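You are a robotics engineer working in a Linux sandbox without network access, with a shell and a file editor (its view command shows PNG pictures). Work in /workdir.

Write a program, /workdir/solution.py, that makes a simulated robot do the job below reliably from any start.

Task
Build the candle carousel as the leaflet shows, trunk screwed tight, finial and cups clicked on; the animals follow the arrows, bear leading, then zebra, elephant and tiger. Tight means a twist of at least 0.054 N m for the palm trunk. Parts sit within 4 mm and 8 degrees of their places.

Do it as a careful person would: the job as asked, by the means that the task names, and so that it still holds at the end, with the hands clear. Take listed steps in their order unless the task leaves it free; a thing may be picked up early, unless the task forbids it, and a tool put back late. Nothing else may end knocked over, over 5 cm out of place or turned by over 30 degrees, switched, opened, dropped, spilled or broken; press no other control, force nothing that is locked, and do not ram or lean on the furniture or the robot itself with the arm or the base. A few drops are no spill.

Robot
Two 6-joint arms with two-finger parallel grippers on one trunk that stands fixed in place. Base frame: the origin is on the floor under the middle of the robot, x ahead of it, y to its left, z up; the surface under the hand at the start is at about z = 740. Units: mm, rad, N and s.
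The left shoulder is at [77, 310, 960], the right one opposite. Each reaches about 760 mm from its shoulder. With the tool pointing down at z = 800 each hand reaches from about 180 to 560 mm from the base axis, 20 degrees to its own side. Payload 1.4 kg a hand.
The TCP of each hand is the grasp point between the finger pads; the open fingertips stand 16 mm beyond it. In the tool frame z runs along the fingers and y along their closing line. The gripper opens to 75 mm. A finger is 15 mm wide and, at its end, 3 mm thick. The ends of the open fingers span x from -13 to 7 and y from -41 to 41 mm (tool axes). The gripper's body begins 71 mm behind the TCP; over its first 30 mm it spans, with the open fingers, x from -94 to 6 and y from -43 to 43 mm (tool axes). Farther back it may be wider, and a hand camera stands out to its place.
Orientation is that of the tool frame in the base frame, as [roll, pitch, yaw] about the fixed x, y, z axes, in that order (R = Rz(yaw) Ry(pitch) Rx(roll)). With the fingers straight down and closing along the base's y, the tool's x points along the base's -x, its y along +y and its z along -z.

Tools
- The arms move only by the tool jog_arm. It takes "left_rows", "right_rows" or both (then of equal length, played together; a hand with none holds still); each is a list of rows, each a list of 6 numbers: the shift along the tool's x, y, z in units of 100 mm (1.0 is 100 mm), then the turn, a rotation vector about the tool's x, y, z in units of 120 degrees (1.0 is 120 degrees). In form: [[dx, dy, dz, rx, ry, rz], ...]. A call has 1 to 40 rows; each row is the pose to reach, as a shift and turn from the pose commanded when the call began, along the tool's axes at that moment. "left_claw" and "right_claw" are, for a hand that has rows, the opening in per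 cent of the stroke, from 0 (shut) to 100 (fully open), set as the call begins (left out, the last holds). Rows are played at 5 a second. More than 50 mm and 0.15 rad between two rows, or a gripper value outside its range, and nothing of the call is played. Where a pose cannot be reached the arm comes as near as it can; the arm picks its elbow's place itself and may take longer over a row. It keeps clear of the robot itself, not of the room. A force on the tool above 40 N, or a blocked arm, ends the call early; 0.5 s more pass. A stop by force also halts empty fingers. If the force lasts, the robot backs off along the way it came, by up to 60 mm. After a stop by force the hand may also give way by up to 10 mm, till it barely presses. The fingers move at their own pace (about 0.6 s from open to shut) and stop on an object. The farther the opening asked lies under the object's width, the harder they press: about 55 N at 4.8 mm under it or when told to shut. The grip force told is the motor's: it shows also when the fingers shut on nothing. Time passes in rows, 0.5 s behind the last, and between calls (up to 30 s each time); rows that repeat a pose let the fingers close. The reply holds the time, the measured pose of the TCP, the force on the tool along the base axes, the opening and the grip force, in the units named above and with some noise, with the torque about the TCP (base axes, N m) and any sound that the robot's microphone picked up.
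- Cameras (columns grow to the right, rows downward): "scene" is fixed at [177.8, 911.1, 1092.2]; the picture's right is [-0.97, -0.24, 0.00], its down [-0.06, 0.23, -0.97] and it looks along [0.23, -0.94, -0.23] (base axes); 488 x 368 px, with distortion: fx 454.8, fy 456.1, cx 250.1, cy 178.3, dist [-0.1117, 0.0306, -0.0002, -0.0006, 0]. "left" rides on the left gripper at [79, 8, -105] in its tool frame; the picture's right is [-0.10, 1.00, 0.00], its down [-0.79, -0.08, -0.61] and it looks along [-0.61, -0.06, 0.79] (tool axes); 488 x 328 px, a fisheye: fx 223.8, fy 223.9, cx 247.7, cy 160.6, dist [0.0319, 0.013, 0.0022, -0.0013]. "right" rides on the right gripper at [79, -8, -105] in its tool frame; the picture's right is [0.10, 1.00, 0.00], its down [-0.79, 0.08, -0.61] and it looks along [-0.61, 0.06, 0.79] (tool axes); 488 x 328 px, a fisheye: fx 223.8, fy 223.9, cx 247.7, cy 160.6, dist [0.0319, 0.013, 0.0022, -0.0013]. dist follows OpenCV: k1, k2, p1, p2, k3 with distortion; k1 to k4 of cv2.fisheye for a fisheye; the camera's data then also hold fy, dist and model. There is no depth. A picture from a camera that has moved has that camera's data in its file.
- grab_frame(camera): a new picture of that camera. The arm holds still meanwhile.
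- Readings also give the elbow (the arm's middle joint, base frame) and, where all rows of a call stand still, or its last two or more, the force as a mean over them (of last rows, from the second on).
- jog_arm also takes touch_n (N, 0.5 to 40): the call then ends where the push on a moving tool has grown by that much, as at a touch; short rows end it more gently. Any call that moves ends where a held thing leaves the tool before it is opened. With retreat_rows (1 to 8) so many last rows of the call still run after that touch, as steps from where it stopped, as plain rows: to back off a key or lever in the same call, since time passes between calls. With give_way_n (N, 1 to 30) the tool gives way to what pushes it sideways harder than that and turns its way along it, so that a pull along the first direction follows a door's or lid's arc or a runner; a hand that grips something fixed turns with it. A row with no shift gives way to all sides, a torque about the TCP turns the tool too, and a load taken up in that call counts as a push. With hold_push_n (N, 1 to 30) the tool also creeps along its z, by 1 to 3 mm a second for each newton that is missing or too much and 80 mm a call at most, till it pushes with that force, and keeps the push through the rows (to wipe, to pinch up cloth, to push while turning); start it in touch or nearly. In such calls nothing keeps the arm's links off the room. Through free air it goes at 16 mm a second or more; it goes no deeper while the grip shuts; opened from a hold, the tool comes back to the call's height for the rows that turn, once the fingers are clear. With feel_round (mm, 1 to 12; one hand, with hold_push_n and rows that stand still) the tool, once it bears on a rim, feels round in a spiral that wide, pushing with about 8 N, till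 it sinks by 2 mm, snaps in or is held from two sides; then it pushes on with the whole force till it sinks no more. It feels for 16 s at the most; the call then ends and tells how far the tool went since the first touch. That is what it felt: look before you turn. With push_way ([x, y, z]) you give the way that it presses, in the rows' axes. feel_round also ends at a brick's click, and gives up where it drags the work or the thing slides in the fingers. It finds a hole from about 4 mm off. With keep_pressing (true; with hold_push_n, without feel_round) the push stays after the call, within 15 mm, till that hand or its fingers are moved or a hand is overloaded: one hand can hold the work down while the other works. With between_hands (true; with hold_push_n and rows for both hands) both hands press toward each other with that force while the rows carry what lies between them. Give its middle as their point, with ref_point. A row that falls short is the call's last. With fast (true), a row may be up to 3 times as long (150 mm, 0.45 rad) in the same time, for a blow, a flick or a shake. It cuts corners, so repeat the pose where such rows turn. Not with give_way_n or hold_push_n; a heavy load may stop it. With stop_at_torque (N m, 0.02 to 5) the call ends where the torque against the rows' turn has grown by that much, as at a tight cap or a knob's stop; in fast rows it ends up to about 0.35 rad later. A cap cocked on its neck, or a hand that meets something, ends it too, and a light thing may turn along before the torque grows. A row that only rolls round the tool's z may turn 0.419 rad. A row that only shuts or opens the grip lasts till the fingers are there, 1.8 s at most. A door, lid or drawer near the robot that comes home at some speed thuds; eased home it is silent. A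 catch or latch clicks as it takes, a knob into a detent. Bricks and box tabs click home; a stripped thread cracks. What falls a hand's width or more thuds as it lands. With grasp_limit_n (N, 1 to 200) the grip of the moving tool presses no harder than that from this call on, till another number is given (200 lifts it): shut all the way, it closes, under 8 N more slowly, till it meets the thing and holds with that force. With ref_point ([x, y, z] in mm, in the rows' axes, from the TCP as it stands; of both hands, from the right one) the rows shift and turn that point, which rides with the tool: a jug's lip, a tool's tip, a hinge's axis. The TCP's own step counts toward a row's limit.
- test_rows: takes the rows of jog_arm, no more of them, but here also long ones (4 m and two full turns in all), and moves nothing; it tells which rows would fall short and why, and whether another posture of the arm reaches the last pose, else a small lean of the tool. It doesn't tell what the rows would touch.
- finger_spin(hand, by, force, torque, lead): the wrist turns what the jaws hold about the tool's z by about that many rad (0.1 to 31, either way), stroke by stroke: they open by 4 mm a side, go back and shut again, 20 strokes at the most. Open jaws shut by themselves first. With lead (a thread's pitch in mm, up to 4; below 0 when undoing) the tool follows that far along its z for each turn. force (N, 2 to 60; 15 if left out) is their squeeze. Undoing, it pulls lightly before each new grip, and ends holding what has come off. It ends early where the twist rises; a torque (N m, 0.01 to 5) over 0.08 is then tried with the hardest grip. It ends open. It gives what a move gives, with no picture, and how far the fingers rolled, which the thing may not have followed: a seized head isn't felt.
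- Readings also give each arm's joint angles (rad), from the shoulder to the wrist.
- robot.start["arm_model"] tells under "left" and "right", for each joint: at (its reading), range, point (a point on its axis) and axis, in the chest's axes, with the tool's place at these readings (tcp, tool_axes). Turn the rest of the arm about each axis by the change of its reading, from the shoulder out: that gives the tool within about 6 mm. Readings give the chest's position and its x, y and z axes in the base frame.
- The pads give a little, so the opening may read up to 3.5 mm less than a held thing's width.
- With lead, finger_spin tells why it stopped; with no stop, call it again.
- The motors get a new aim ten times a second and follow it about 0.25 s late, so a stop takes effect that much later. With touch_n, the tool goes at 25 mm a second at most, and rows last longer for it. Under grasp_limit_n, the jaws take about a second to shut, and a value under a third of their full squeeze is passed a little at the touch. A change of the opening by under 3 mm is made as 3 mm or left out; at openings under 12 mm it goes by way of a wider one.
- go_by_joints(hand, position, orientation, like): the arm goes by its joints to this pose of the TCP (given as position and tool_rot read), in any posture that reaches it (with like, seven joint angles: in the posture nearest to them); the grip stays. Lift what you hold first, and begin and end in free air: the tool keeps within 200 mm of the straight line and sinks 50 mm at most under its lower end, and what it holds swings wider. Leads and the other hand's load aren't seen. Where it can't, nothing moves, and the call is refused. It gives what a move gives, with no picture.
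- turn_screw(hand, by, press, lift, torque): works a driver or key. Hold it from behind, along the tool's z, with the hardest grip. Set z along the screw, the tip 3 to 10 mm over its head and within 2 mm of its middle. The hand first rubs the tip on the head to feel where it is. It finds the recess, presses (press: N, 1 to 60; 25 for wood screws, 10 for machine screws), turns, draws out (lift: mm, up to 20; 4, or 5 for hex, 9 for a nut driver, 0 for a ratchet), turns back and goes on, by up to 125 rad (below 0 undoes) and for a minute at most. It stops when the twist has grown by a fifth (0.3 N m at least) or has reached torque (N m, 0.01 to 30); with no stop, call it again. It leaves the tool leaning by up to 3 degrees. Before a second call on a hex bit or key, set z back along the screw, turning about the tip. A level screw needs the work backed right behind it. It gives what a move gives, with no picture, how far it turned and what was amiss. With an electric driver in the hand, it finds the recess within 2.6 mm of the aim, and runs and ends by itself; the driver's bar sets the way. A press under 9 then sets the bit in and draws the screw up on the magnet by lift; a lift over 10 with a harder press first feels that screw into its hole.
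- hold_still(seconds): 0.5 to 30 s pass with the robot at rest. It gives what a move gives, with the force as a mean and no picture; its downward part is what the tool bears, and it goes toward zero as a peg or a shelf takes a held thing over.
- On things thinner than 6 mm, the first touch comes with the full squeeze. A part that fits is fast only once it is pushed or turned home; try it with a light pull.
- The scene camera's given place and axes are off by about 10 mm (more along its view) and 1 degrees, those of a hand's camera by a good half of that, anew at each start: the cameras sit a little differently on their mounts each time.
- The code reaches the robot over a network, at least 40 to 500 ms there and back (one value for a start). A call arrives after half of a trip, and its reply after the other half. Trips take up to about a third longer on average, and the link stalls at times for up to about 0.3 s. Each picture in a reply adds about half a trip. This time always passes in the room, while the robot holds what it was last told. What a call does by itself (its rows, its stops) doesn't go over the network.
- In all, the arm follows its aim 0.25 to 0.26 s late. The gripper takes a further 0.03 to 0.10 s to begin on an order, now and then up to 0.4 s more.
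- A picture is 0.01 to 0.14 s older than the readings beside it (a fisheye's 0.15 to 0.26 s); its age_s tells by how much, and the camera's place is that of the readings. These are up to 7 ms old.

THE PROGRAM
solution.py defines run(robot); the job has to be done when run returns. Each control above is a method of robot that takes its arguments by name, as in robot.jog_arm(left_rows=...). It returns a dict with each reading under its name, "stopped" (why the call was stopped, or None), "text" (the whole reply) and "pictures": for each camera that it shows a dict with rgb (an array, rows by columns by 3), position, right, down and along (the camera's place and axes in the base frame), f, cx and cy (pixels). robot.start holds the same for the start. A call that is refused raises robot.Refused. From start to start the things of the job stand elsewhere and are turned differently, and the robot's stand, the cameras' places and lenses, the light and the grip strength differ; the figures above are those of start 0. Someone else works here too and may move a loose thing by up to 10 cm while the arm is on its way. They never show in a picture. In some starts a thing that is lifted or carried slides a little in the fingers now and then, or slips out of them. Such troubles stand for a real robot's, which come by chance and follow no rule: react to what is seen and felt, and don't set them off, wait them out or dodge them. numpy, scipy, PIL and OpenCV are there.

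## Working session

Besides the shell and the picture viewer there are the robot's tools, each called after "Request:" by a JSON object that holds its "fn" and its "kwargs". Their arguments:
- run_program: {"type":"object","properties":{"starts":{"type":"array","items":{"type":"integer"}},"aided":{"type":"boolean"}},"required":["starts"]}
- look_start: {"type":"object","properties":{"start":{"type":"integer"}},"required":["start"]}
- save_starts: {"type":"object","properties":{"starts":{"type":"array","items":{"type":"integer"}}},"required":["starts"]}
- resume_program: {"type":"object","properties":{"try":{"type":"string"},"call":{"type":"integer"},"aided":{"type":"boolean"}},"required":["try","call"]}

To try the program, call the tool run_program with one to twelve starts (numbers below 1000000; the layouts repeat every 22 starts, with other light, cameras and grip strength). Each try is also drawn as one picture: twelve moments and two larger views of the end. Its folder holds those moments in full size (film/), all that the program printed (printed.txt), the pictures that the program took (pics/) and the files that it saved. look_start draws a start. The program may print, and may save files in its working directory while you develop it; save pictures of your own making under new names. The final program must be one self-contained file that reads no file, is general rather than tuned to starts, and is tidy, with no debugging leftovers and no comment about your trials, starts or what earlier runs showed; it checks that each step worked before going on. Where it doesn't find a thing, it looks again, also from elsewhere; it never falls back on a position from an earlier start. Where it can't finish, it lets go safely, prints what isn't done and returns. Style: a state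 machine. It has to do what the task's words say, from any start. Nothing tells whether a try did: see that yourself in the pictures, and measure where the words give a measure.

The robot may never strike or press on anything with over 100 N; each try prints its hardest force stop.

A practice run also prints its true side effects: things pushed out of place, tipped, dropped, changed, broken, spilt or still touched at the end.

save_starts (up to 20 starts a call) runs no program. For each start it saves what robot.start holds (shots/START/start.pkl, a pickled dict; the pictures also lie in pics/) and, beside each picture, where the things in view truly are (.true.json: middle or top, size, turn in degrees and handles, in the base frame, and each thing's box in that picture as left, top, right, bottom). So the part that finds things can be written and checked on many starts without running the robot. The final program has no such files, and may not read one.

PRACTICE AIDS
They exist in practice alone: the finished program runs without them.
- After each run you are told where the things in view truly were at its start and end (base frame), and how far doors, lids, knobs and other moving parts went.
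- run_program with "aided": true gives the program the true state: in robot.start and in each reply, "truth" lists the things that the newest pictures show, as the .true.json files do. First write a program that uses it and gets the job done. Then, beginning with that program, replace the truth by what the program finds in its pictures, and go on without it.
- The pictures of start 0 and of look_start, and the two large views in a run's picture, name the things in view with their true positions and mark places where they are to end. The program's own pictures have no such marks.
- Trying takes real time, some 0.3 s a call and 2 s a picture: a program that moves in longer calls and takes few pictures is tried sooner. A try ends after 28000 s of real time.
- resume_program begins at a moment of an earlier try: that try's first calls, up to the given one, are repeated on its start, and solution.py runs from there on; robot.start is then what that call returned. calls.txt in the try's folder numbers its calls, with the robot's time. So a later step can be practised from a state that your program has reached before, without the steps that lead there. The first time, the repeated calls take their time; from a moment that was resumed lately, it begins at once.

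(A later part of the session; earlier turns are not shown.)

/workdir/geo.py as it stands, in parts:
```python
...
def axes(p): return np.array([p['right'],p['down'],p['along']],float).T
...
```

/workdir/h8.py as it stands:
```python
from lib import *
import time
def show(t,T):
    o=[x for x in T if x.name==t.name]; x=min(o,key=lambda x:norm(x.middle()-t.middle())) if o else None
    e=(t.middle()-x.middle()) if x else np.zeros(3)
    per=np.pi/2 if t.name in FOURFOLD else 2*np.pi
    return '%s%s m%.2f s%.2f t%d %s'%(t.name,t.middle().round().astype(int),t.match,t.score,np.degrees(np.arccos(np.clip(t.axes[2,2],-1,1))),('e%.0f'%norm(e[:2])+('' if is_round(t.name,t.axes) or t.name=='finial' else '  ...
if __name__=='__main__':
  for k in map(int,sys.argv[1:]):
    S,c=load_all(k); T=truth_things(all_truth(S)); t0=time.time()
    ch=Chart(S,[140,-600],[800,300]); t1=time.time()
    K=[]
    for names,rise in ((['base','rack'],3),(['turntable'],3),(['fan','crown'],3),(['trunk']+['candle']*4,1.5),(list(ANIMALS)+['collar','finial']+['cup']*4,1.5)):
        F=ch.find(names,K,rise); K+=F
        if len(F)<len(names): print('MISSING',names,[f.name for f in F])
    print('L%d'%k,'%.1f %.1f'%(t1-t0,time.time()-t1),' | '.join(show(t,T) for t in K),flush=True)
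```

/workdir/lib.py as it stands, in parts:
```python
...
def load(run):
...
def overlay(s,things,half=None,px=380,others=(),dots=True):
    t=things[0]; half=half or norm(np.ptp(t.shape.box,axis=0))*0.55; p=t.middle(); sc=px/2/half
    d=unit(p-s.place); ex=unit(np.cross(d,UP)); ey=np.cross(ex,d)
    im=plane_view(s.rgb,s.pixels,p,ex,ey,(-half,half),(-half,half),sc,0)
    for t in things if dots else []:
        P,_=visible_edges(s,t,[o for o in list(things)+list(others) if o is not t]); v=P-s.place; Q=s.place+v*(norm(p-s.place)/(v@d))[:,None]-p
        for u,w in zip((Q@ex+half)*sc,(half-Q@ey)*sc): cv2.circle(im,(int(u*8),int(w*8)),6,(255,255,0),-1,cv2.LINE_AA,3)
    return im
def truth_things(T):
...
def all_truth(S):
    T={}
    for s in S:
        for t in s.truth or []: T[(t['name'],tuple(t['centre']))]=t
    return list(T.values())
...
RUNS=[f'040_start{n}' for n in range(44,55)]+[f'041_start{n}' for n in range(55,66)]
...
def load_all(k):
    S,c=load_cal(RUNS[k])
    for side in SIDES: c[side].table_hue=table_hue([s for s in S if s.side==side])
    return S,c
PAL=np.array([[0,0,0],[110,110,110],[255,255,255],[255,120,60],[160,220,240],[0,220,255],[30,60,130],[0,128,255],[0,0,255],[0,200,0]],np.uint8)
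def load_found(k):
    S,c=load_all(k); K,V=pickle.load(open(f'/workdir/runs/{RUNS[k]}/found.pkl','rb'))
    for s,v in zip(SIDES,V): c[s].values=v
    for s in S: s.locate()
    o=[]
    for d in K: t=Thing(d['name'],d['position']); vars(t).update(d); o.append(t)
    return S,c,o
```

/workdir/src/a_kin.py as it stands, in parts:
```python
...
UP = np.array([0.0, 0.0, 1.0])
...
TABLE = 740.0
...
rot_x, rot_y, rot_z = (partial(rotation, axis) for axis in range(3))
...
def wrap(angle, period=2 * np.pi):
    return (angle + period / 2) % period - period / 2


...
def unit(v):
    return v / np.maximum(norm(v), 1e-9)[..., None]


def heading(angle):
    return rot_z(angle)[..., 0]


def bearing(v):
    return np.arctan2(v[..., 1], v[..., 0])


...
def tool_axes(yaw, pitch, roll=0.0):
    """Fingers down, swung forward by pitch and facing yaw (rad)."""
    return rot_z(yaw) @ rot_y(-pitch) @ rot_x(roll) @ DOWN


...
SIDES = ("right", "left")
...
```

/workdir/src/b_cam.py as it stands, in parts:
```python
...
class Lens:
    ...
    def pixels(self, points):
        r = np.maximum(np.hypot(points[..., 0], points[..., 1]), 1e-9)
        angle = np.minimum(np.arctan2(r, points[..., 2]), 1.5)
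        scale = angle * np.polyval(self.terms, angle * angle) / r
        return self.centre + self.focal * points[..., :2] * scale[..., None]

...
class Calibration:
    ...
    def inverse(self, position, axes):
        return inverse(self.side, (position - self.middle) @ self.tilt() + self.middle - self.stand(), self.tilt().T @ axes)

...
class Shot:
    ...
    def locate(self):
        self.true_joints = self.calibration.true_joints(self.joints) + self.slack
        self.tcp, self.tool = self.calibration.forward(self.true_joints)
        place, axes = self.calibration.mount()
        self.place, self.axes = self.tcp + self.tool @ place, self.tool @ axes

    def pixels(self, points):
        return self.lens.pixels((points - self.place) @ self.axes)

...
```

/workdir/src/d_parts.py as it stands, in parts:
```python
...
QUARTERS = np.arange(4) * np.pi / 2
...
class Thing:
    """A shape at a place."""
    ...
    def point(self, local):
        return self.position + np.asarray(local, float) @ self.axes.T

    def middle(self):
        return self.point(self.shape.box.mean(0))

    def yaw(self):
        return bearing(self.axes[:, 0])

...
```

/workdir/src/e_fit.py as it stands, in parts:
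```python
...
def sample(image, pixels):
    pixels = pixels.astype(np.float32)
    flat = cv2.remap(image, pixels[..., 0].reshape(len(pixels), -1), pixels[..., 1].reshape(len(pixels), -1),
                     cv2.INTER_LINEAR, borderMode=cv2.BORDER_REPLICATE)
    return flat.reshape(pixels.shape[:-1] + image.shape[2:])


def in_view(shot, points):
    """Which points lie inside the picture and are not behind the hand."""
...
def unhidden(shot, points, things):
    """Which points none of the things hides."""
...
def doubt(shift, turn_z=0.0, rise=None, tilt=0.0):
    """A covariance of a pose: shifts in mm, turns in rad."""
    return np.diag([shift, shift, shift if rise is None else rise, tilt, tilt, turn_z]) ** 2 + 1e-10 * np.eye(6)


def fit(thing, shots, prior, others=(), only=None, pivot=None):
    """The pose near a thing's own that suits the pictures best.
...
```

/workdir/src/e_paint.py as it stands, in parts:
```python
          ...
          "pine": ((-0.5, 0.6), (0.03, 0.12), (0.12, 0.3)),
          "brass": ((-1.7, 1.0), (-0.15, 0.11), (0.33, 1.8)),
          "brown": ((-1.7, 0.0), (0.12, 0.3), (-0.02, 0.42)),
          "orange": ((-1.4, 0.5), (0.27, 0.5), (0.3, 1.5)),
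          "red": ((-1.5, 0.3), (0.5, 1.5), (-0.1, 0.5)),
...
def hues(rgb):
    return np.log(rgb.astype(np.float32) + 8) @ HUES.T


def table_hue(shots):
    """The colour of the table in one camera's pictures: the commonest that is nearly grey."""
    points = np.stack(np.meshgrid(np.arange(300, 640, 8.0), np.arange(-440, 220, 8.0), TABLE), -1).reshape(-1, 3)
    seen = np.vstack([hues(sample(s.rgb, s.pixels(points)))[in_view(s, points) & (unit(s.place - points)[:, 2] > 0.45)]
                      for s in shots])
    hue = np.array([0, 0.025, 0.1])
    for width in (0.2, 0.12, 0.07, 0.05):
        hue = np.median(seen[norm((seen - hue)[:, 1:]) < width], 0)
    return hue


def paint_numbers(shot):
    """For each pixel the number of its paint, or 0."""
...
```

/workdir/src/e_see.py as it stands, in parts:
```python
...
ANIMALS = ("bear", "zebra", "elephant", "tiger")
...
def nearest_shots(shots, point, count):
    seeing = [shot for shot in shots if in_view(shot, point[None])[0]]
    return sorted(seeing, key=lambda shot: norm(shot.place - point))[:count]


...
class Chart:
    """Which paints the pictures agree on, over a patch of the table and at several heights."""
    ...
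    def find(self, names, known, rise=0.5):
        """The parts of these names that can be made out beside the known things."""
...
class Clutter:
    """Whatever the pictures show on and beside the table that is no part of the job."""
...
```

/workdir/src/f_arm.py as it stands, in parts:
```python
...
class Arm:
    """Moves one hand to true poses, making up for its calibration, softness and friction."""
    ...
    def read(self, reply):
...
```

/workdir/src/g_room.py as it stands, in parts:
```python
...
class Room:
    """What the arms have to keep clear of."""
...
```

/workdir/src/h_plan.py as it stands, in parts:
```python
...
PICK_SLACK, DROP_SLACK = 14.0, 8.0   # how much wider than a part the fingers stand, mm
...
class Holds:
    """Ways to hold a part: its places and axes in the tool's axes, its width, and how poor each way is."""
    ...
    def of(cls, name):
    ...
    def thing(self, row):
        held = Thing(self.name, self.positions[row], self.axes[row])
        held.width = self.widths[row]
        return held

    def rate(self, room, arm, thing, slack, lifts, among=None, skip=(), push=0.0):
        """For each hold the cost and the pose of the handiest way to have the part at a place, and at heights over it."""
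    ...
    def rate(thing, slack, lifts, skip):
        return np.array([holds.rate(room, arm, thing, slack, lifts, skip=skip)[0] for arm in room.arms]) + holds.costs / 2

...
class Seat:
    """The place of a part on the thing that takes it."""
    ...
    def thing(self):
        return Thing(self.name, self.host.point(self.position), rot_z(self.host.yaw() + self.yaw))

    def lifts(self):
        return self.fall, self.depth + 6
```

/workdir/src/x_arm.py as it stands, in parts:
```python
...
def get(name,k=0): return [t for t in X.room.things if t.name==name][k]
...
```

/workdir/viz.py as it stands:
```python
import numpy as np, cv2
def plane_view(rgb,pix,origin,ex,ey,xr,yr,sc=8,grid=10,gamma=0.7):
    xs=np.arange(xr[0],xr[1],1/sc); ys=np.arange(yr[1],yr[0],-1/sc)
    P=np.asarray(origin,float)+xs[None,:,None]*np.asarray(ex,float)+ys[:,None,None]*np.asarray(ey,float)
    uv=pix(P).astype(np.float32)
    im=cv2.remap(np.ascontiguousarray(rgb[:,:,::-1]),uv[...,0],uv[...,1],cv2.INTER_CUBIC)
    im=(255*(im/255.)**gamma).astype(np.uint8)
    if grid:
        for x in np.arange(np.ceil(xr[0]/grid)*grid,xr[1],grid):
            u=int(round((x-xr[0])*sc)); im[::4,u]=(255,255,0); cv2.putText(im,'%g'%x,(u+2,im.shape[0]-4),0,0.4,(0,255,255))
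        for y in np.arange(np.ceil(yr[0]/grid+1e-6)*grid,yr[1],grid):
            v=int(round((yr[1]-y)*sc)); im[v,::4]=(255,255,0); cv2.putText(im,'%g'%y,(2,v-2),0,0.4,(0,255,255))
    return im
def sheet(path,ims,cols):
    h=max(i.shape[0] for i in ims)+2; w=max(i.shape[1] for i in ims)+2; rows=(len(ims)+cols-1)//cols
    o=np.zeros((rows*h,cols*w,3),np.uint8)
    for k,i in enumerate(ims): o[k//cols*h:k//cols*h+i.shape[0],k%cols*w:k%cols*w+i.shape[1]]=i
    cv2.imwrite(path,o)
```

```bash
cd /workdir; (time python3 h9.py 0 1 2 3 4 5 6 7 8 9 10 11 12 13 14 15 16 17 18 19 20 21) 2>&1 | cut -c1-220
```

```text
L0 10 5 11s ***co 62+62/cup1.04/0.0 ***fi 57+74/fin1.29/0.0 cu 61+64/fin1.18/0.0 cu 61+56/fin1.12/0.0 cu 60+41/fin0.93/0.0
L1 8 5 9s ***fi 59+64/fin0.97/1.1 cu 60+65/fin1.12/0.9 cu 58+46/fin1.02/0.9
L2 10 5 10s ***co 63+45/cup1.08/0.3 ***fi 57+63/cup1.07/0.0 cu 70+78/fin1.30/0.0 cu 72+59/cup1.12/0.0 cu 70+61/col1.16/0.0
L3 10 6 10s ***fi 59+55/fin1.04/0.0 cu 62+55/fin1.17/0.0 cu 64+50/cup1.03/0.0 cu 55+59/fin1.03/0.0 cu 62+50/fin1.02/0.0
L4 9 6 10s ***co 48+68/fin1.17/0.0 ***fi 62+74/cup1.18/1.0 cu 63+54/fin1.10/0.7 cu 59+55/fin1.06/0.7
Traceback (most recent call last):
  File "/workdir/h9.py", line 8, in <module>
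    level_by(K,S,C); ch=Chart(S,[140,-600],[800,300])
    ~~~~~~~~^^^^^^^
  File "<string>", line 999, in level_by
ValueError: operands could not be broadcast together with shapes (0,) (0,3) 

real	0m53.188s
user	1m24.483s
sys	0m0.437s
```

```bash
cd /workdir; cat > i1.py <<'E'
from lib import *
for k in (0,5,8,14,17):
    S,c=load_all(k)
    for side in SIDES:
        shots=[s for s in S if s.side==side]
        points = np.stack(np.meshgrid(np.arange(300, 640, 8.0), np.arange(-440, 220, 8.0), TABLE), -1).reshape(-1, 3)
        seen = np.vstack([hues(sample(s.rgb, s.pixels(points)))[in_view(s, points) & (unit(s.place - points)[:, 2] > 0.45)] for s in shots])
        print(k,side,c[side].table_hue,np.median(seen,0))
E
python3 i1.py; grep -rn "HUES" --include=*.py . | grep -v "^./runs" | cut -c1-200 | head; ls -la src/e_paint.py src/e_see.py; grep -l "HUES" runs/*/*.py 2>/dev/null | head
```

```text
0 right [4.18 0.02 0.19] [ 4.63 -0.18  0.11]
0 left [4.18 0.03 0.24] [ 4.65 -0.2   0.12]
5 right [4.21 0.04 0.26] [ 4.63 -0.17  0.17]
5 left [4.12 0.05 0.27] [ 4.57 -0.18  0.15]
8 right [4.28 0.01 0.18] [ 4.68 -0.18  0.12]
8 left [4.03 0.02 0.22] [ 4.5  -0.21  0.11]
14 right [4.19 0.02 0.24] [ 4.64 -0.19  0.15]
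14 left [4.23 0.06 0.28] [ 4.69 -0.18  0.16]
17 right [ 4.16 -0.03  0.2 ] [ 4.57 -0.25  0.09]
17 left [4.11 0.05 0.26] [ 4.55 -0.18  0.14]
./src/e_paint.py:4:HUES = np.array([[1 / 3, 1 / 3, 1 / 3], [0.98, -1.26, 0.23], [0, 1, -1]], np.float32)   # lightness, redness, yellowness
./src/e_paint.py:20:    return np.log(rgb.astype(np.float32) + 8) @ HUES.T
./solution.py:765:HUES = np.array([[1 / 3, 1 / 3, 1 / 3], [0.98, -1.26, 0.23], [0, 1, -1]], np.float32)   # lightness, redness, yellowness
./solution.py:781:    return np.log(rgb.astype(np.float32) + 8) @ HUES.T
-rw-r--r-- 1 agent agent  3560 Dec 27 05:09 src/e_paint.py
-rw-r--r-- 1 agent agent 11783 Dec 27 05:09 src/e_see.py
runs/042_start32/solution.py
runs/043_start32/solution.py
runs/044_start32/solution.py
runs/045_start61/solution.py
```

```bash
cd /workdir; sed -i 's/hue = np.array(\[0, 0.025, 0.1\])/hue = np.array([0, -0.2, 0.11])/' src/e_paint.py; python3 i1.py; export OMP_NUM_THREADS=1 OPENBLAS_NUM_THREADS=1; (time python3 h9.py 0 1 2 3 4 5 6 7 8 9 10 11 12 13 14 15 16 17 18 19 20 21) 2>&1 | cut -c1-260
```

```text
0 right [ 4.67 -0.2   0.09] [ 4.63 -0.18  0.11]
0 left [ 4.68 -0.21  0.11] [ 4.65 -0.2   0.12]
5 right [ 4.67 -0.19  0.15] [ 4.63 -0.17  0.17]
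5 left [ 4.62 -0.2   0.13] [ 4.57 -0.18  0.15]
8 right [ 4.7  -0.2   0.11] [ 4.68 -0.18  0.12]
8 left [ 4.54 -0.23  0.09] [ 4.5  -0.21  0.11]
14 right [ 4.7  -0.2   0.14] [ 4.64 -0.19  0.15]
14 left [ 4.73 -0.19  0.15] [ 4.69 -0.18  0.16]
17 right [ 4.61 -0.26  0.07] [ 4.57 -0.25  0.09]
17 left [ 4.6  -0.19  0.12] [ 4.55 -0.18  0.14]
L0 19 16 18s be 68+78/bea1.31/1.0 ze 69+47/zeb0.87/0.8 el 67+65/ele1.13/0.8 ti 66+66/tig1.18/0.0 co 84+86/fin1.24/0.7 fi 73+85/fin1.43/0.8 cu 63+81/fin1.30/0.6 cu 59+85/fin1.23/0.6 cu 64+78/fin1.23/0.6 cu 63+74/fin1.34/0.6
L1 19 16 19s be 66+76/bea1.27/1.0 ze 66+45/zeb0.77/0.6 el 66+62/ele1.14/0.5 ti 67+66/tig1.21/0.0 co 81+84/fin1.31/0.7 fi 75+85/fin1.23/0.8 cu 66+78/fin1.25/0.7 cu 62+77/fin1.34/0.7 cu 60+75/fin1.15/0.7 cu 59+73/fin1.21/0.7
L2 19 16 20s be 75+78/bea1.34/1.1 ze 69+50/zeb0.90/0.8 el 72+72/ele1.26/0.6 ti 76+64/tig1.29/0.0 co 80+85/fin1.29/0.8 fi 74+88/fin1.26/0.8 cu 70+80/fin1.29/0.7 cu 71+75/fin1.31/0.7 cu 70+75/fin1.37/0.7 cu 62+76/fin1.20/0.7
L3 19 16 20s be 72+78/bea1.36/1.0 ze 69+58/zeb0.97/0.8 ***el 55+67/ele1.23/0.5 ti 64+68/tig1.22/0.0 co 80+83/fin1.24/0.7 fi 70+82/fin1.27/0.8 cu 65+82/fin1.31/0.7 cu 61+79/fin1.29/0.7 cu 63+73/fin1.28/0.7 cu 61+75/fin1.27/0.7
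L4 19 16 19s be 66+77/bea1.27/1.0 ze 65+47/zeb0.84/0.8 el 67+64/ele1.16/0.5 ti 63+67/tig1.20/0.0 co 75+84/fin1.20/0.8 fi 72+84/fin1.43/0.8 cu 62+79/fin1.29/0.7 cu 56+78/fin1.24/0.7 cu 56+77/fin1.22/0.7 cu 58+72/fin1.28/0.7
L5 20 18 21s be 66+79/bea1.30/0.9 ze 71+48/zeb0.86/0.8 el 69+62/ele1.19/0.5 ti 71+66/tig1.25/0.0 co 81+82/fin1.27/0.7 fi 67+75/fin1.28/0.8 cu 68+81/fin1.30/0.7 cu 68+76/fin1.38/0.7 ***cu 77+77/cup1.26/0.7 cu 66+73/fin1.23/0.7
L6 19 16 20s be 76+82/bea1.35/1.0 ze 73+31/zeb0.69/0.9 el 71+58/ele1.20/0.6 ti 74+67/tig1.29/0.0 co 89+88/fin1.33/0.7 fi 76+73/fin1.27/0.7 cu 75+79/fin1.38/0.7 cu 76+77/fin1.40/0.7 cu 74+75/fin1.42/0.7 cu 68+77/col1.29/0.7
L7 19 16 20s be 66+76/bea1.33/0.9 ze 64+58/zeb0.87/0.8 el 65+60/ele1.11/0.6 ti 63+63/tig1.20/0.0 co 76+87/fin1.34/0.7 fi 70+89/fin1.52/0.8 cu 64+75/fin1.24/0.6 cu 61+74/fin1.26/0.6 cu 57+76/fin1.24/0.6 cu 62+69/col1.15/0.6
L8 19 16 21s be 69+73/bea1.26/0.9 ze 70+37/zeb0.94/0.8 el 76+63/ele1.17/0.6 ti 66+63/tig1.23/0.0 co 83+83/fin1.36/0.7 fi 68+78/fin1.44/0.8 cu 71+82/fin1.30/0.7 cu 67+80/fin1.31/0.7 cu 63+82/fin1.34/0.7 cu 52+75/fin1.31/0.7
L9 19 16 23s be 72+80/bea1.33/0.9 ze 76+52/zeb0.94/0.8 el 67+65/ele1.25/0.5 ti 66+72/tig1.32/0.0 co 70+84/fin1.34/0.8 fi 79+86/fin1.42/0.8 cu 70+78/fin1.35/0.7 cu 67+81/fin1.31/0.7 cu 66+78/fin1.29/0.7 cu 64+78/fin1.34/0.7
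L10 20 18 21s be 70+80/bea1.38/0.8 ze 73+47/zeb0.94/0.8 el 72+66/ele1.19/0.5 ti 71+68/tig1.31/0.0 co 86+86/fin1.26/0.7 fi 75+83/col1.20/0.8 cu 67+82/fin1.25/0.7 cu 66+82/fin1.32/0.7 cu 67+77/fin1.33/0.7 cu 67+73/fin1.30/0.7
L11 19 17 21s be 72+75/bea1.35/1.0 ze 76+36/zeb0.79/0.8 el 72+69/ele1.30/0.8 ti 72+70/tig1.29/0.0 co 86+84/fin1.32/0.8 fi 78+81/fin1.40/0.8 cu 73+82/fin1.30/0.8 cu 72+77/fin1.37/0.8 cu 70+77/fin1.26/0.8 cu 75+71/fin1.34/0.8
L12 19 19 22s be 64+74/bea1.25/0.9 ze 66+53/zeb1.05/0.8 el 62+57/ele1.09/0.6 ti 69+66/tig1.22/0.0 co 76+79/fin1.25/0.7 fi 71+79/col1.25/0.8 cu 55+78/fin1.29/0.7 cu 57+74/fin1.21/0.7 cu 58+72/fin1.24/0.7 cu 54+70/fin1.21/0.7
L13 19 18 23s be 70+79/bea1.35/0.9 ze 76+49/zeb0.90/0.8 el 73+62/ele1.13/0.5 ti 69+56/tig1.20/0.0 co 82+90/fin1.43/0.7 fi 75+88/fin1.44/0.8 cu 68+80/fin1.26/0.6 cu 68+74/fin1.40/0.6 cu 64+72/fin1.29/0.6 cu 59+77/fin1.27/0.6
L14 19 16 21s be 65+78/bea1.35/1.0 ze 62+46/zeb0.92/0.8 el 69+63/ele1.22/0.4 ti 69+69/tig1.27/0.0 co 76+81/fin1.24/0.7 fi 67+77/fin1.31/0.8 cu 64+86/fin1.27/0.7 cu 71+78/fin1.39/0.7 cu 66+76/fin1.38/0.7 cu 61+73/fin1.25/0.7
L15 19 16 21s be 70+80/bea1.33/0.9 ze 76+47/zeb0.82/0.8 el 69+53/ele1.12/0.5 ti 75+68/tig1.34/0.0 co 84+84/fin1.35/0.7 fi 71+85/fin1.30/0.8 cu 71+81/fin1.28/0.7 cu 73+75/fin1.26/0.7 cu 71+70/fin1.34/0.7 cu 62+77/fin1.35/0.7
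L16 19 16 22s be 67+77/bea1.28/1.0 ze 68+49/zeb0.84/0.8 el 62+54/ele1.06/0.5 ti 70+69/tig1.28/0.0 co 71+80/fin1.38/0.7 fi 69+86/fin1.44/0.8 cu 64+86/fin1.29/0.6 cu 65+82/fin1.29/0.6 cu 61+79/fin1.29/0.6 cu 63+74/fin1.32/0.6
L17 19 16 21s be 62+79/bea1.26/1.0 ze 62+44/zeb0.93/0.8 el 63+67/ele1.18/0.6 ti 64+64/tig1.20/0.0 co 51+67/fin1.22/0.8 fi 70+82/fin1.51/0.8 cu 53+88/fin1.26/0.7 cu 61+78/fin1.28/0.7 cu 66+75/fin1.27/0.7 cu 62+76/fin1.33/0.7
L18 19 16 21s be 72+84/bea1.36/1.0 ze 73+63/zeb1.01/0.8 el 64+62/ele1.13/0.6 ti 72+71/tig1.34/0.0 co 83+85/fin1.22/0.7 fi 71+83/fin1.37/0.8 cu 71+78/fin1.37/0.7 cu 64+73/fin1.29/0.7 cu 63+71/fin1.33/0.7 cu 57+76/fin1.23/0.7
L19 19 16 22s be 61+78/bea1.28/1.0 ze 60+58/zeb0.91/0.8 el 62+67/ele1.15/0.5 ti 68+67/tig1.25/0.0 co 80+86/fin1.24/0.7 fi 69+77/fin1.41/0.8 cu 69+81/fin1.33/0.7 cu 59+78/fin1.25/0.7 cu 58+75/fin1.36/0.7 cu 54+71/fin1.22/0.7
L20 19 16 21s be 71+81/bea1.33/0.6 ze 73+38/zeb0.77/0.6 el 76+63/ele1.21/0.5 ti 76+67/tig1.26/0.0 co 88+87/fin1.28/0.7 fi 73+85/fin1.46/0.8 cu 70+79/fin1.30/0.7 cu 72+76/fin1.34/0.7 cu 71+75/fin1.25/0.7 cu 70+74/fin1.33/0.7
L21 19 16 21s be 64+78/bea1.28/0.9 ze 67+52/zeb1.03/0.8 el 62+65/ele1.16/0.5 ti 69+62/tig1.25/0.0 co 82+83/fin1.30/0.7 ***fi 71+83/fin1.49/0.8 cu 64+83/fin1.28/0.7 cu 62+84/fin1.35/0.7 cu 63+75/fin1.28/0.7 cu 55+74/fin1.24/0.7

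real	7m41.965s
user	7m37.912s
sys	0m0.488s
```

```bash
cd /workdir; export OMP_NUM_THREADS=1 OPENBLAS_NUM_THREADS=1; cat > i2.py <<'E'
from lib import *
from collections import Counter
for k in range(22):
    K,V=pickle.load(open(f'/workdir/runs/{RUNS[k]}/found.pkl','rb'))
    want=Counter(['base','rack','turntable','fan','crown','trunk','collar','finial']+list(ANIMALS)+['cup','candle']*4)
    print(k,want-Counter(d['name'] for d in K),end='; ')
for k,n in((3,'elephant'),(21,'finial')):
    S,c,K=load_found(k); T=truth_things(all_truth(S))
    for t in K+T:
        if t.name==n: print(t.middle(),np.degrees(t.yaw()),t.axes[:,2])
E
python3 i2.py
```

```text
0 Counter({'trunk': 1}); 1 Counter({'trunk': 1}); 2 Counter({'trunk': 1}); 3 Counter({'trunk': 1}); 4 Counter({'trunk': 1}); 5 Counter(); 6 Counter({'trunk': 1}); 7 Counter({'trunk': 1}); 8 Counter({'trunk': 1}); 9 Counter({'trunk': 1}); 10 Counter(); 11 Counter({'trunk': 1}); 12 Counter({'trunk': 1}); 13 Counter({'trunk': 1}); 14 Counter({'trunk': 1}); 15 Counter({'trunk': 1}); 16 Counter({'trunk': 1}); 17 Counter({'trunk': 1}); 18 Counter({'trunk': 1}); 19 Counter({'trunk': 1}); 20 Counter({'trunk': 1}); 21 Counter({'trunk': 1}); [339.45  49.7  760.29] 103.57397591747525 [ 0. -0.  1.]
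[341.46  54.34 760.2 ] -77.0 [0. 0. 1.]
[ 674.93 -176.58  750.2 ] -67.18359126316717 [-0.92 -0.39  0.09]
[ 681. -175.  750.] -70.0 [0. 0. 1.]
```

```bash
cd /workdir; export OMP_NUM_THREADS=1 OPENBLAS_NUM_THREADS=1; cat > i3.py <<'E'
from lib import *
ims=[]
for k in (0,3,5,8):
    S,c,K=load_found(k); T=truth_things(all_truth(S)); K=[t for t in K if t.name in('base','rack','turntable','fan','crown')]
    ch=Chart(S,[140,-600],[800,300]); F=ch.find(['trunk'],K); tt=[t for t in T if t.name=='trunk'][0]
    print(k,tt.position,[(s.position,round(s.match,2),round(s.score,2),round(s.axes[2,2],2)) for s in ch.sightings])
    for s in nearest_shots(S,tt.middle(),3):
        ims.append(overlay(s,[tt],px=250,dots=False)); r=s.rgb; s.rgb=PAL[paint_numbers(s)][...,::-1].copy(); ims.append(overlay(s,[tt],px=250,dots=False)); s.rgb=r
sheet('v/a.png',ims,6)
E
python3 i3.py
```

```text
0 [592.  66. 748.] [(array([ 711.37, -196.41,  739.64]), np.float64(0.35), np.float64(0.27), np.float64(1.0)), (array([ 717.6 , -238.03,  739.93]), np.float64(0.28), np.float64(0.32), np.float64(1.0)), (array([588.01,  66.8 , 757.92]), np.float64(0.65), np.float64(0.57), np.float64(1.0)), (array([589.83,  66.25, 748.72]), np.float64(0.76), np.float64(0.6), np.float64(1.0)), (array([ 717.06, -237.88,  739.97]), np.float64(0.29), np.float64(0.32), np.float64(1.0))]
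3 [648.  10. 748.] [(array([ 455.99, -172.62,  740.27]), np.float64(0.16), np.float64(0.25), np.float64(1.0)), (array([ 451.37, -149.  ,  739.94]), np.float64(0.18), np.float64(0.25), np.float64(1.0)), (array([ 851.27, -427.57,  748.33]), np.float64(0.27), np.float64(0.26), np.float64(-0.0)), (array([ 397.5 , -284.82,  740.06]), np.float64(0.21), np.float64(0.29), np.float64(1.0)), (array([ 383.5 , -239.13,  748.12]), np.float64(0.25), np.float64(0.35), np.float64(0.0))]
5 [648.  60. 748.] [(array([646.22,  59.84, 757.95]), np.float64(0.73), np.float64(0.56), np.float64(1.0)), (array([647.17,  59.61, 748.82]), np.float64(0.79), np.float64(0.57), np.float64(1.0)), (array([ 426.27, -142.5 ,  739.76]), np.float64(0.22), np.float64(0.24), np.float64(1.0)), (array([ 761.75, -227.59,  739.52]), np.float64(0.33), np.float64(0.31), np.float64(1.0)), (array([ 761.79, -184.01,  739.58]), np.float64(0.34), np.float64(0.33), np.float64(1.0))]
8 [551.  64. 748.] [(array([ 659.81, -359.28,  739.44]), np.float64(0.41), np.float64(0.32), np.float64(1.0)), (array([ 649.35, -348.08,  739.88]), np.float64(0.31), np.float64(0.32), np.float64(1.0)), (array([ 640.72, -346.26,  739.83]), np.float64(0.32), np.float64(0.3), np.float64(1.0)), (array([ 639.08, -390.35,  739.89]), np.float64(0.31), np.float64(0.33), np.float64(1.0))]
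```

View /workdir/v/a.png

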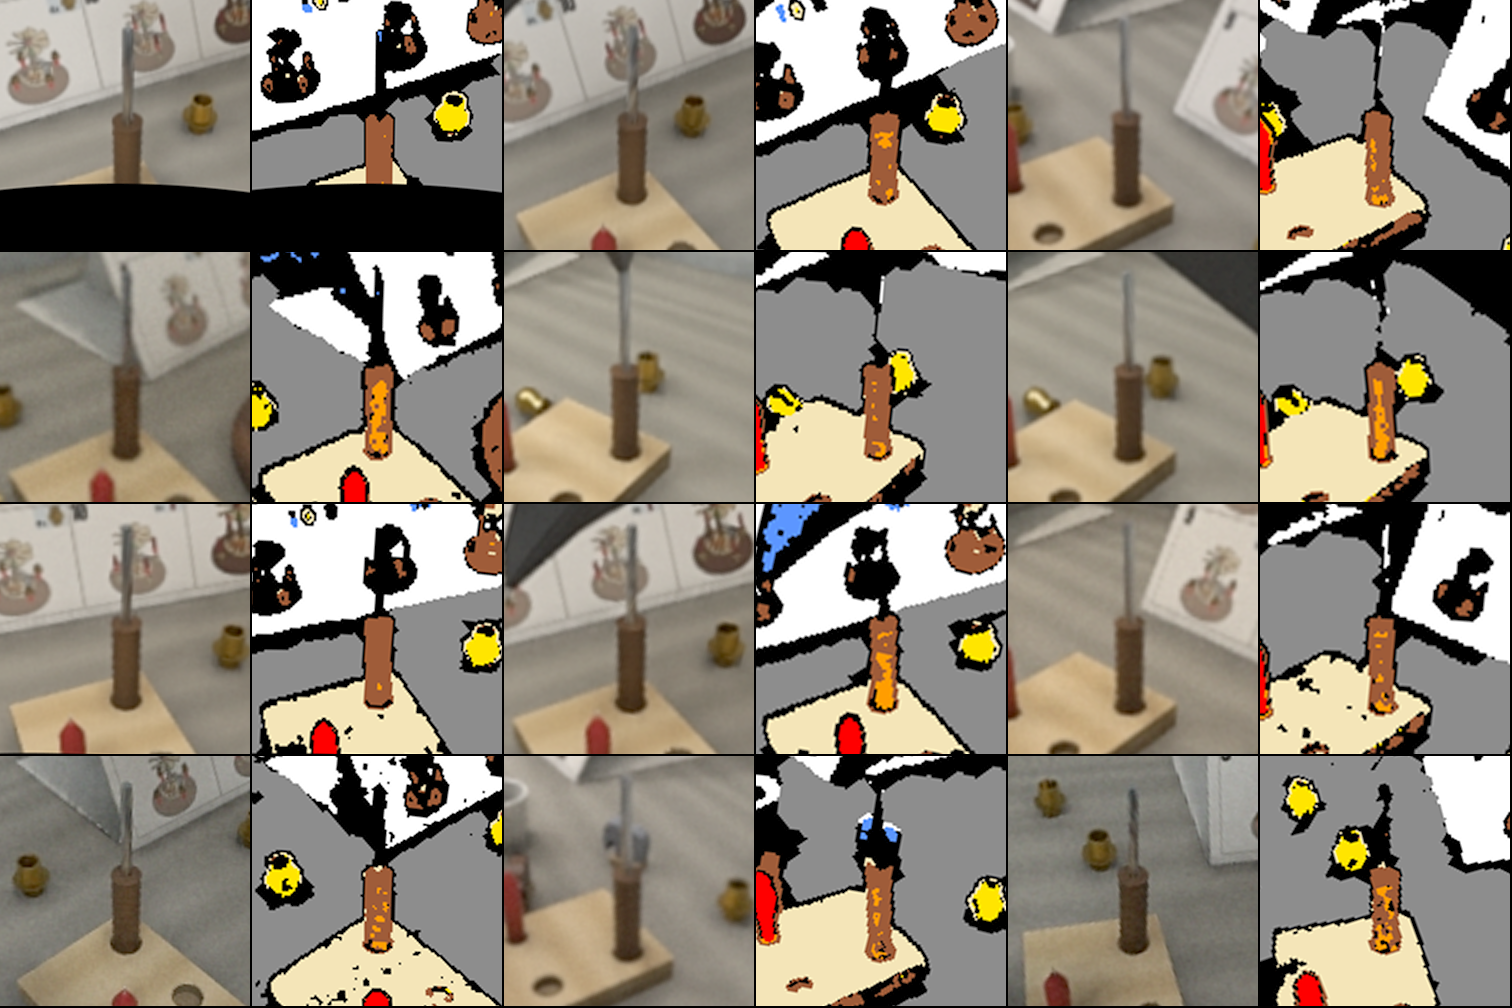

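```bash
cd /workdir; export OMP_NUM_THREADS=1 OPENBLAS_NUM_THREADS=1; cat > i4.py <<'E'
from lib import *
from collections import defaultdict
D=defaultdict(list)
for k in range(0,22,2):
    S,c,K=load_found(k); T=truth_things(all_truth(S))
    tr=[fit(t,nearest_shots(S,t.middle(),6),doubt(2.5,0,0.5),K) for t in T if t.name=='trunk']
    for t in [t for t in K if t.name in('base','bear','tiger','candle','rack','cup')]+tr:
        P={'base':[[70*np.cos(a),70*np.sin(a),18] for a in np.arange(40)],'bear':[[x,0,z] for x in range(-10,10,3) for z in (22,25,28)],'tiger':[[x,0,z] for x in range(-10,10,2) for z in (21,23,25)],'candle':[[0,0,z] for z in range(15,50,3)],'trunk':[[0,0,z] for z in range(18,60,2)],'rack':[[x,0,18] for x in range(-110,110,20)],'cup':[[0,0,z] for z in range(8,22,2)]}[t.name]
        P=t.point(P)
        for s in nearest_shots(S,t.middle(),6):
            ok=in_view(s,P)&unhidden(s,P,[x for x in K if x is not t and not(x.name=='rack' and t.name in('trunk','candle'))]) if t.name not in('base','rack') else in_view(s,P)
            if ok.any(): D[t.name].append(hues(sample(cv2.GaussianBlur(s.rgb,(0,0),.8),s.pixels(P[ok])))-s.calibration.table_hue)
for n,v in D.items():
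    v=np.vstack(v); print(n,len(v),*np.percentile(v,[3,15,50,85,97],0).T)
E
python3 i4.py
```

```text
base 2277 [-0.88 -0.7  -0.47 -0.31 -0.16] [0.13 0.18 0.22 0.25 0.26] [-0.01  0.04  0.09  0.13  0.16]
rack 591 [-0.65  0.05  0.26  0.38  0.43] [0.03 0.04 0.06 0.09 0.9 ] [0.13 0.17 0.2  0.24 0.25]
candle 3121 [-1.17 -1.04 -0.89 -0.76 -0.65] [0.75 0.85 1.   1.12 1.18] [0.01 0.06 0.13 0.22 0.28]
bear 1382 [-1.29 -1.14 -0.75 -0.44 -0.22] [0.18 0.21 0.26 0.29 0.32] [0.04 0.08 0.15 0.21 0.25]
tiger 1936 [-0.68 -0.41 -0.17  0.04  0.13] [0.35 0.37 0.38 0.4  0.44] [0.39 0.51 0.63 0.74 0.83]
cup 1817 [-1.15 -0.93 -0.73 -0.41  0.22] [-0.    0.06  0.08  0.1   0.13] [0.6  0.7  0.95 1.1  1.25]
trunk 1237 [-1.24 -1.14 -1.   -0.83 -0.72] [0.23 0.25 0.27 0.29 0.31] [0.26 0.29 0.33 0.37 0.4 ]
```

```bash
cd /workdir; export OMP_NUM_THREADS=1 OPENBLAS_NUM_THREADS=1
python3 - <<'E'
s=open('src/e_paint.py').read()
s=s.replace('"brass": ((-1.7, 1.0), (-0.15, 0.11), (0.33, 1.8))','"brass": ((-1.7, 1.0), (-0.15, 0.17), (0.33, 1.8))').replace('"brown": ((-1.7, 0.0), (0.12, 0.3), (-0.02, 0.42))','"brown": ((-1.7, 0.0), (0.14, 0.35), (-0.02, 0.44))').replace('"orange": ((-1.4, 0.5), (0.27, 0.5), (0.3, 1.5))','"orange": ((-1.4, 0.5), (0.33, 0.53), (0.36, 1.5))')
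open('src/e_paint.py','w').write(s)
E
(python3 h9.py 0 1 2 3 4 5 6 7 8 9 10 > h1a.txt 2>&1 & python3 h9.py 11 12 13 14 15 16 17 18 19 20 21 > h1b.txt 2>&1; wait); cat h1a.txt h1b.txt | awk '{printf "%s %s %s ", $1,$2,$3; for(i=4;i<=NF;i++) if($i ~ /\*\*\*/) printf "%s %s ", $i, $(i+1); printf "| "}'
cat > i5.py <<'E'
from lib import *
ims=[]
COL=dict(base=(60,90,160),rack=(150,200,230),turntable=(120,220,220),fan=(200,200,255),crown=(0,200,0),trunk=(0,60,120),candle=(0,0,255),cup=(0,220,255),collar=(255,200,0),finial=(255,0,255))
for k in range(22):
    S,c,K=load_found(k); C=Clutter(S,K); pickle.dump((C.heights,C.front),open(f'runs/{RUNS[k]}/clutter.pkl','wb'))
    H=np.minimum(C.heights,200); im=np.repeat((50+H).astype(np.uint8)[...,None],3,2); im[:int((C.front-60)/6)]=0
    im=cv2.resize(im[::-1,::-1],None,fx=1.8,fy=1.8,interpolation=0)
    for t in K:
        P=t.point(t.shape.skin); uv=np.c_[(660-P[:,1])*.3,(900-P[:,0])*.3]; cv2.fillConvexPoly(im,cv2.convexHull(uv.astype(np.int32)),COL.get(t.name,(255,255,255)))
        if t.name=='base':
            B=t
            for a in QUARTERS: p=t.point(78*heading(a+np.pi/4)); cv2.circle(im,(int((660-p[1])*.3),int((900-p[0])*.3)),2,(255,255,255),-1)
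    im=im[10:-10,70:-20].copy(); cv2.putText(im,'L%d %d,%d'%(k,*B.position[:2]),(3,14),0,.45,(0,0,255),1); ims.append(im)
sheet('v/a.png',ims,6)
E
python3 i5.py
```

```text
L0 20 17 | L1 20 17 | L2 20 17 | L3 20 17 ***el 55+67/ele1.23/0.5 | L4 20 17 | L5 20 18 ***cu 77+79/cup1.28/0.7 | L6 20 17 | L7 20 17 | L8 20 17 | L9 20 17 | L10 20 18 | L11 20 18 | L12 20 20 | L13 20 19 | L14 20 17 | L15 20 17 | L16 20 17 | L17 20 17 | L18 20 17 | L19 20 17 | L20 20 17 | L21 20 17 ***fi 70+86/fin1.49/0.8 | 
```

View /workdir/v/a.png

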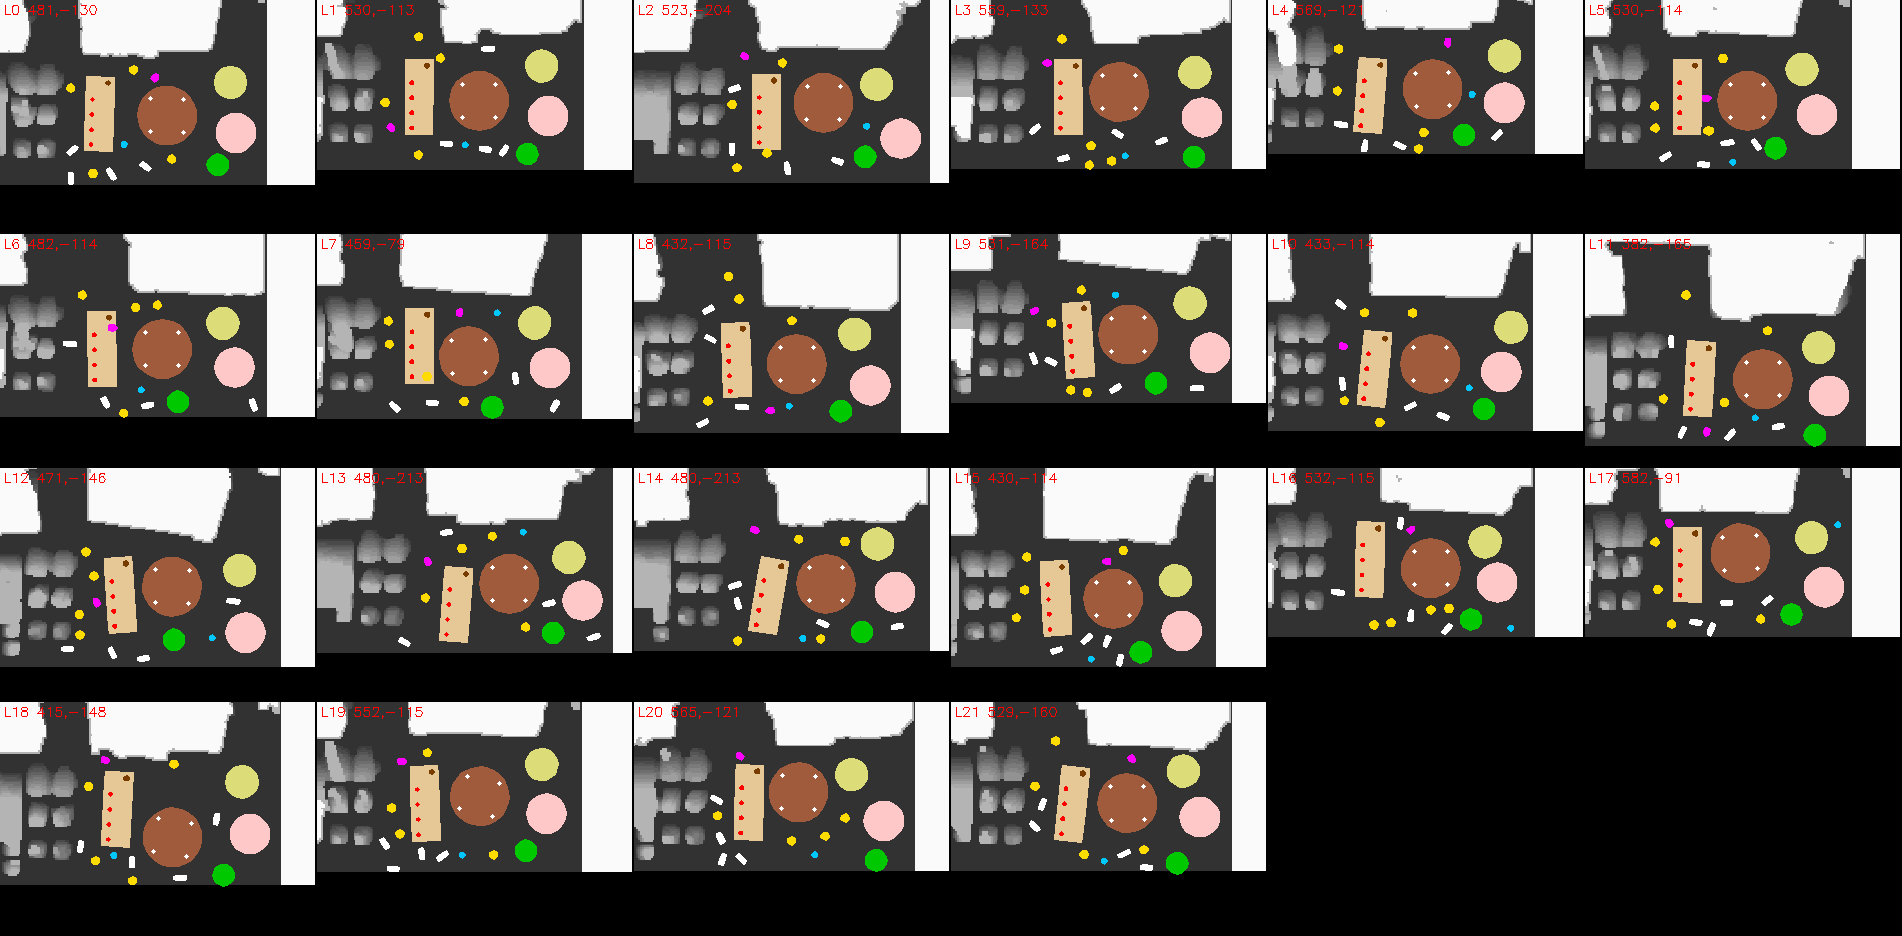

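```bash
cd /workdir; export OMP_NUM_THREADS=1 OPENBLAS_NUM_THREADS=1; cat > i6.py <<'E'
from lib import *
def yp(R): return '%d/%d'%(np.degrees(bearing(np.cross(R[:,1],UP))),np.degrees(np.arctan2(-R[2,0],-R[2,2])))
def world(k):
    K,V=pickle.load(open(f'/workdir/runs/{RUNS[k]}/found.pkl','rb')); arms=[Arm(None,s) for s in SIDES]; room=Room(arms)
    for a,v,y in zip(arms,V,(-320,380)):
        a.calibration.values=v; a.joints=a.aim=inverse(a.side,np.array([280.,y,1000]),tool_axes(0,.26))[0]; a.width=75; a.locate(); a.goal=a.tcp,a.tool
        a.tcp=a.tcp+[0,0,500]
    for d in K: t=Thing(d['name'],d['position']); vars(t).update(d); room.things.append(t)
    C=Clutter.__new__(Clutter); C.heights,C.front=pickle.load(open(f'runs/{RUNS[k]}/clutter.pkl','rb'))
    zs=np.arange(C.CORNER[2],C.END[2],C.CELL); C.field=np.float32(ndimage.distance_transform_edt(zs-TABLE>C.heights[...,None])-0.5)*C.CELL; room.clutter=[C]
    return room
def built(room,B):
    p=B.position; o=[B]+[t for t in room.things if t.name in('rack','candle')]
    o+=[Thing('turntable',p+[0,0,34]),Thing('trunk',p+[0,0,68]),Thing('crown',p+[0,0,138]),Thing('fan',p+[0,0,160]),Thing('finial',p+[0,0,189])]
    o+=[Thing(n,p+36*heading(a)+[0,0,38],rot_z(a+np.pi/2)) for n,a in zip(ANIMALS,QUARTERS)]
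    return o
if __name__=='__main__':
  H={n:Holds.of(n) for n in('cup','candle')}
  for k in range(22):
    room=world(k); B=[t for t in room.things if t.name=='base'][0]; room.things=built(room,B); out=[]
    for n,z,push in(('cup',18,32),('candle',32,0)):
      for a in (QUARTERS+np.pi/4)[[0,3]]:
        seat=Seat(n,B,78*heading(a-wrap(B.yaw(),np.pi/2)*0+(wrap(B.yaw(),np.pi/2)-B.yaw()))+[0,0,z]); s=''
        for arm in room.arms:
            c,p,t=H[n].rate(room,arm,seat.thing(),DROP_SLACK,seat.lifts(),push=push); c=c+H[n].costs/2; i=c.argmin()
            if np.isfinite(c[i]): s+='%s%.1f %s '%(arm.side[0],c[i],yp(t[i]))
        out.append('%-30s'%s)
    print('L%-2d'%k,'%d,%d'%tuple(B.position[:2]),'|'.join(out))
E
python3 i6.py
```

```text
L0  481,-130 r3.5 129/-35                  |r2.9 -90/-45                  |r2.3 129/-45 l1.8 -90/65      |r1.2 -80/-25                  
L1  530,-113 r6.8 139/-45                  |r4.5 -100/-45                 |r4.7 139/-45                  |r2.5 -100/-35                 
L2  523,-204 r4.2 129/-40                  |r3.6 -100/-45                 |r2.6 129/-45                  |r1.5 -100/-29                 
L3  559,-133 r6.1 141/-40                  |r4.2 -98/-45                  |r4.2 141/-45                  |r2.2 -98/-35                  
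L4  569,-121                               |r6.5 -108/-45                 |                              |r3.3 71/70                    
L5  530,-114 r7.2 139/-45                  |r4.4 -100/-45                 |r5.1 139/-45                  |r2.4 -100/-35                 
L6  482,-114 r4.2 139/-35                  |r3.1 -90/-45                  |r2.5 139/-45 l3.0 -100/65     |r1.3 -90/-25                  
L7  459,-79 r4.0 141/-35                  |r2.9 -78/-45                  |r2.3 141/-45 l2.6 81/-35      |r1.2 -78/-25                  
L8  432,-115 r3.1 130/-29 l5.3 80/-40      |r2.5 -79/-45                  |r1.9 130/-45 l2.6 -99/65      |r1.0 -69/-25                  
L9  531,-164 r4.5 130/-40                  |r3.8 -99/-45                  |r2.9 130/-45 l4.9 -89/70      |r1.7 -99/-29                  
L10 433,-114 r3.1 129/-35 l4.5 69/-40      |r2.5 -80/-45                  |r1.9 129/-45 l1.8 -100/65     |r1.0 -70/-25                  
L11 382,-165 r2.5 110/-40 l4.4 -109/55     |r2.1 -69/-45                  |r1.1 80/-14 l1.5 -99/65       |r0.7 -59/-25                  
L12 471,-146 r3.6 128/-35 l6.9 78/-45      |r3.0 -91/-45                  |r2.2 128/-45 l1.7 -91/65      |r1.2 -91/-25                  
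L13 480,-213 r3.3 119/-35                  |r3.2 -100/-45                 |r1.7 119/-45 l2.2 -80/65      |r1.3 -90/-25                  
L14 480,-213 r3.3 119/-40                  |r3.3 -100/-45                 |r1.9 119/-45 l1.9 -90/65      |r1.4 -100/-29                 
L15 430,-114 r3.2 129/-29 l4.7 69/-40      |r2.6 -80/-45                  |r2.0 129/-45 l2.0 -100/65     |r1.1 -80/-25                  
L16 532,-115 r6.9 139/-45                  |r4.4 -100/-45                 |r4.8 139/-45                  |r2.4 -100/-35                 
L17 582,-91                               |r7.1 -106/-45                 |                              |r3.4 73/70                    
L18 415,-148 r3.0 121/-29 l5.9 71/-40      |r2.3 -78/-45                  |r1.9 121/-45 l3.7 71/-45      |r1.0 -78/-25                  
L19 552,-115                               |r4.1 -102/-45                 |l6.1 -82/70                   |r2.0 67/70                    
L20 565,-121                               |                              |                              |r3.2 69/75                    
L21 529,-160 r4.2 131/-40                  |r3.7 -98/-45                  |r2.7 131/-45                  |r1.6 -98/-29                  
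```

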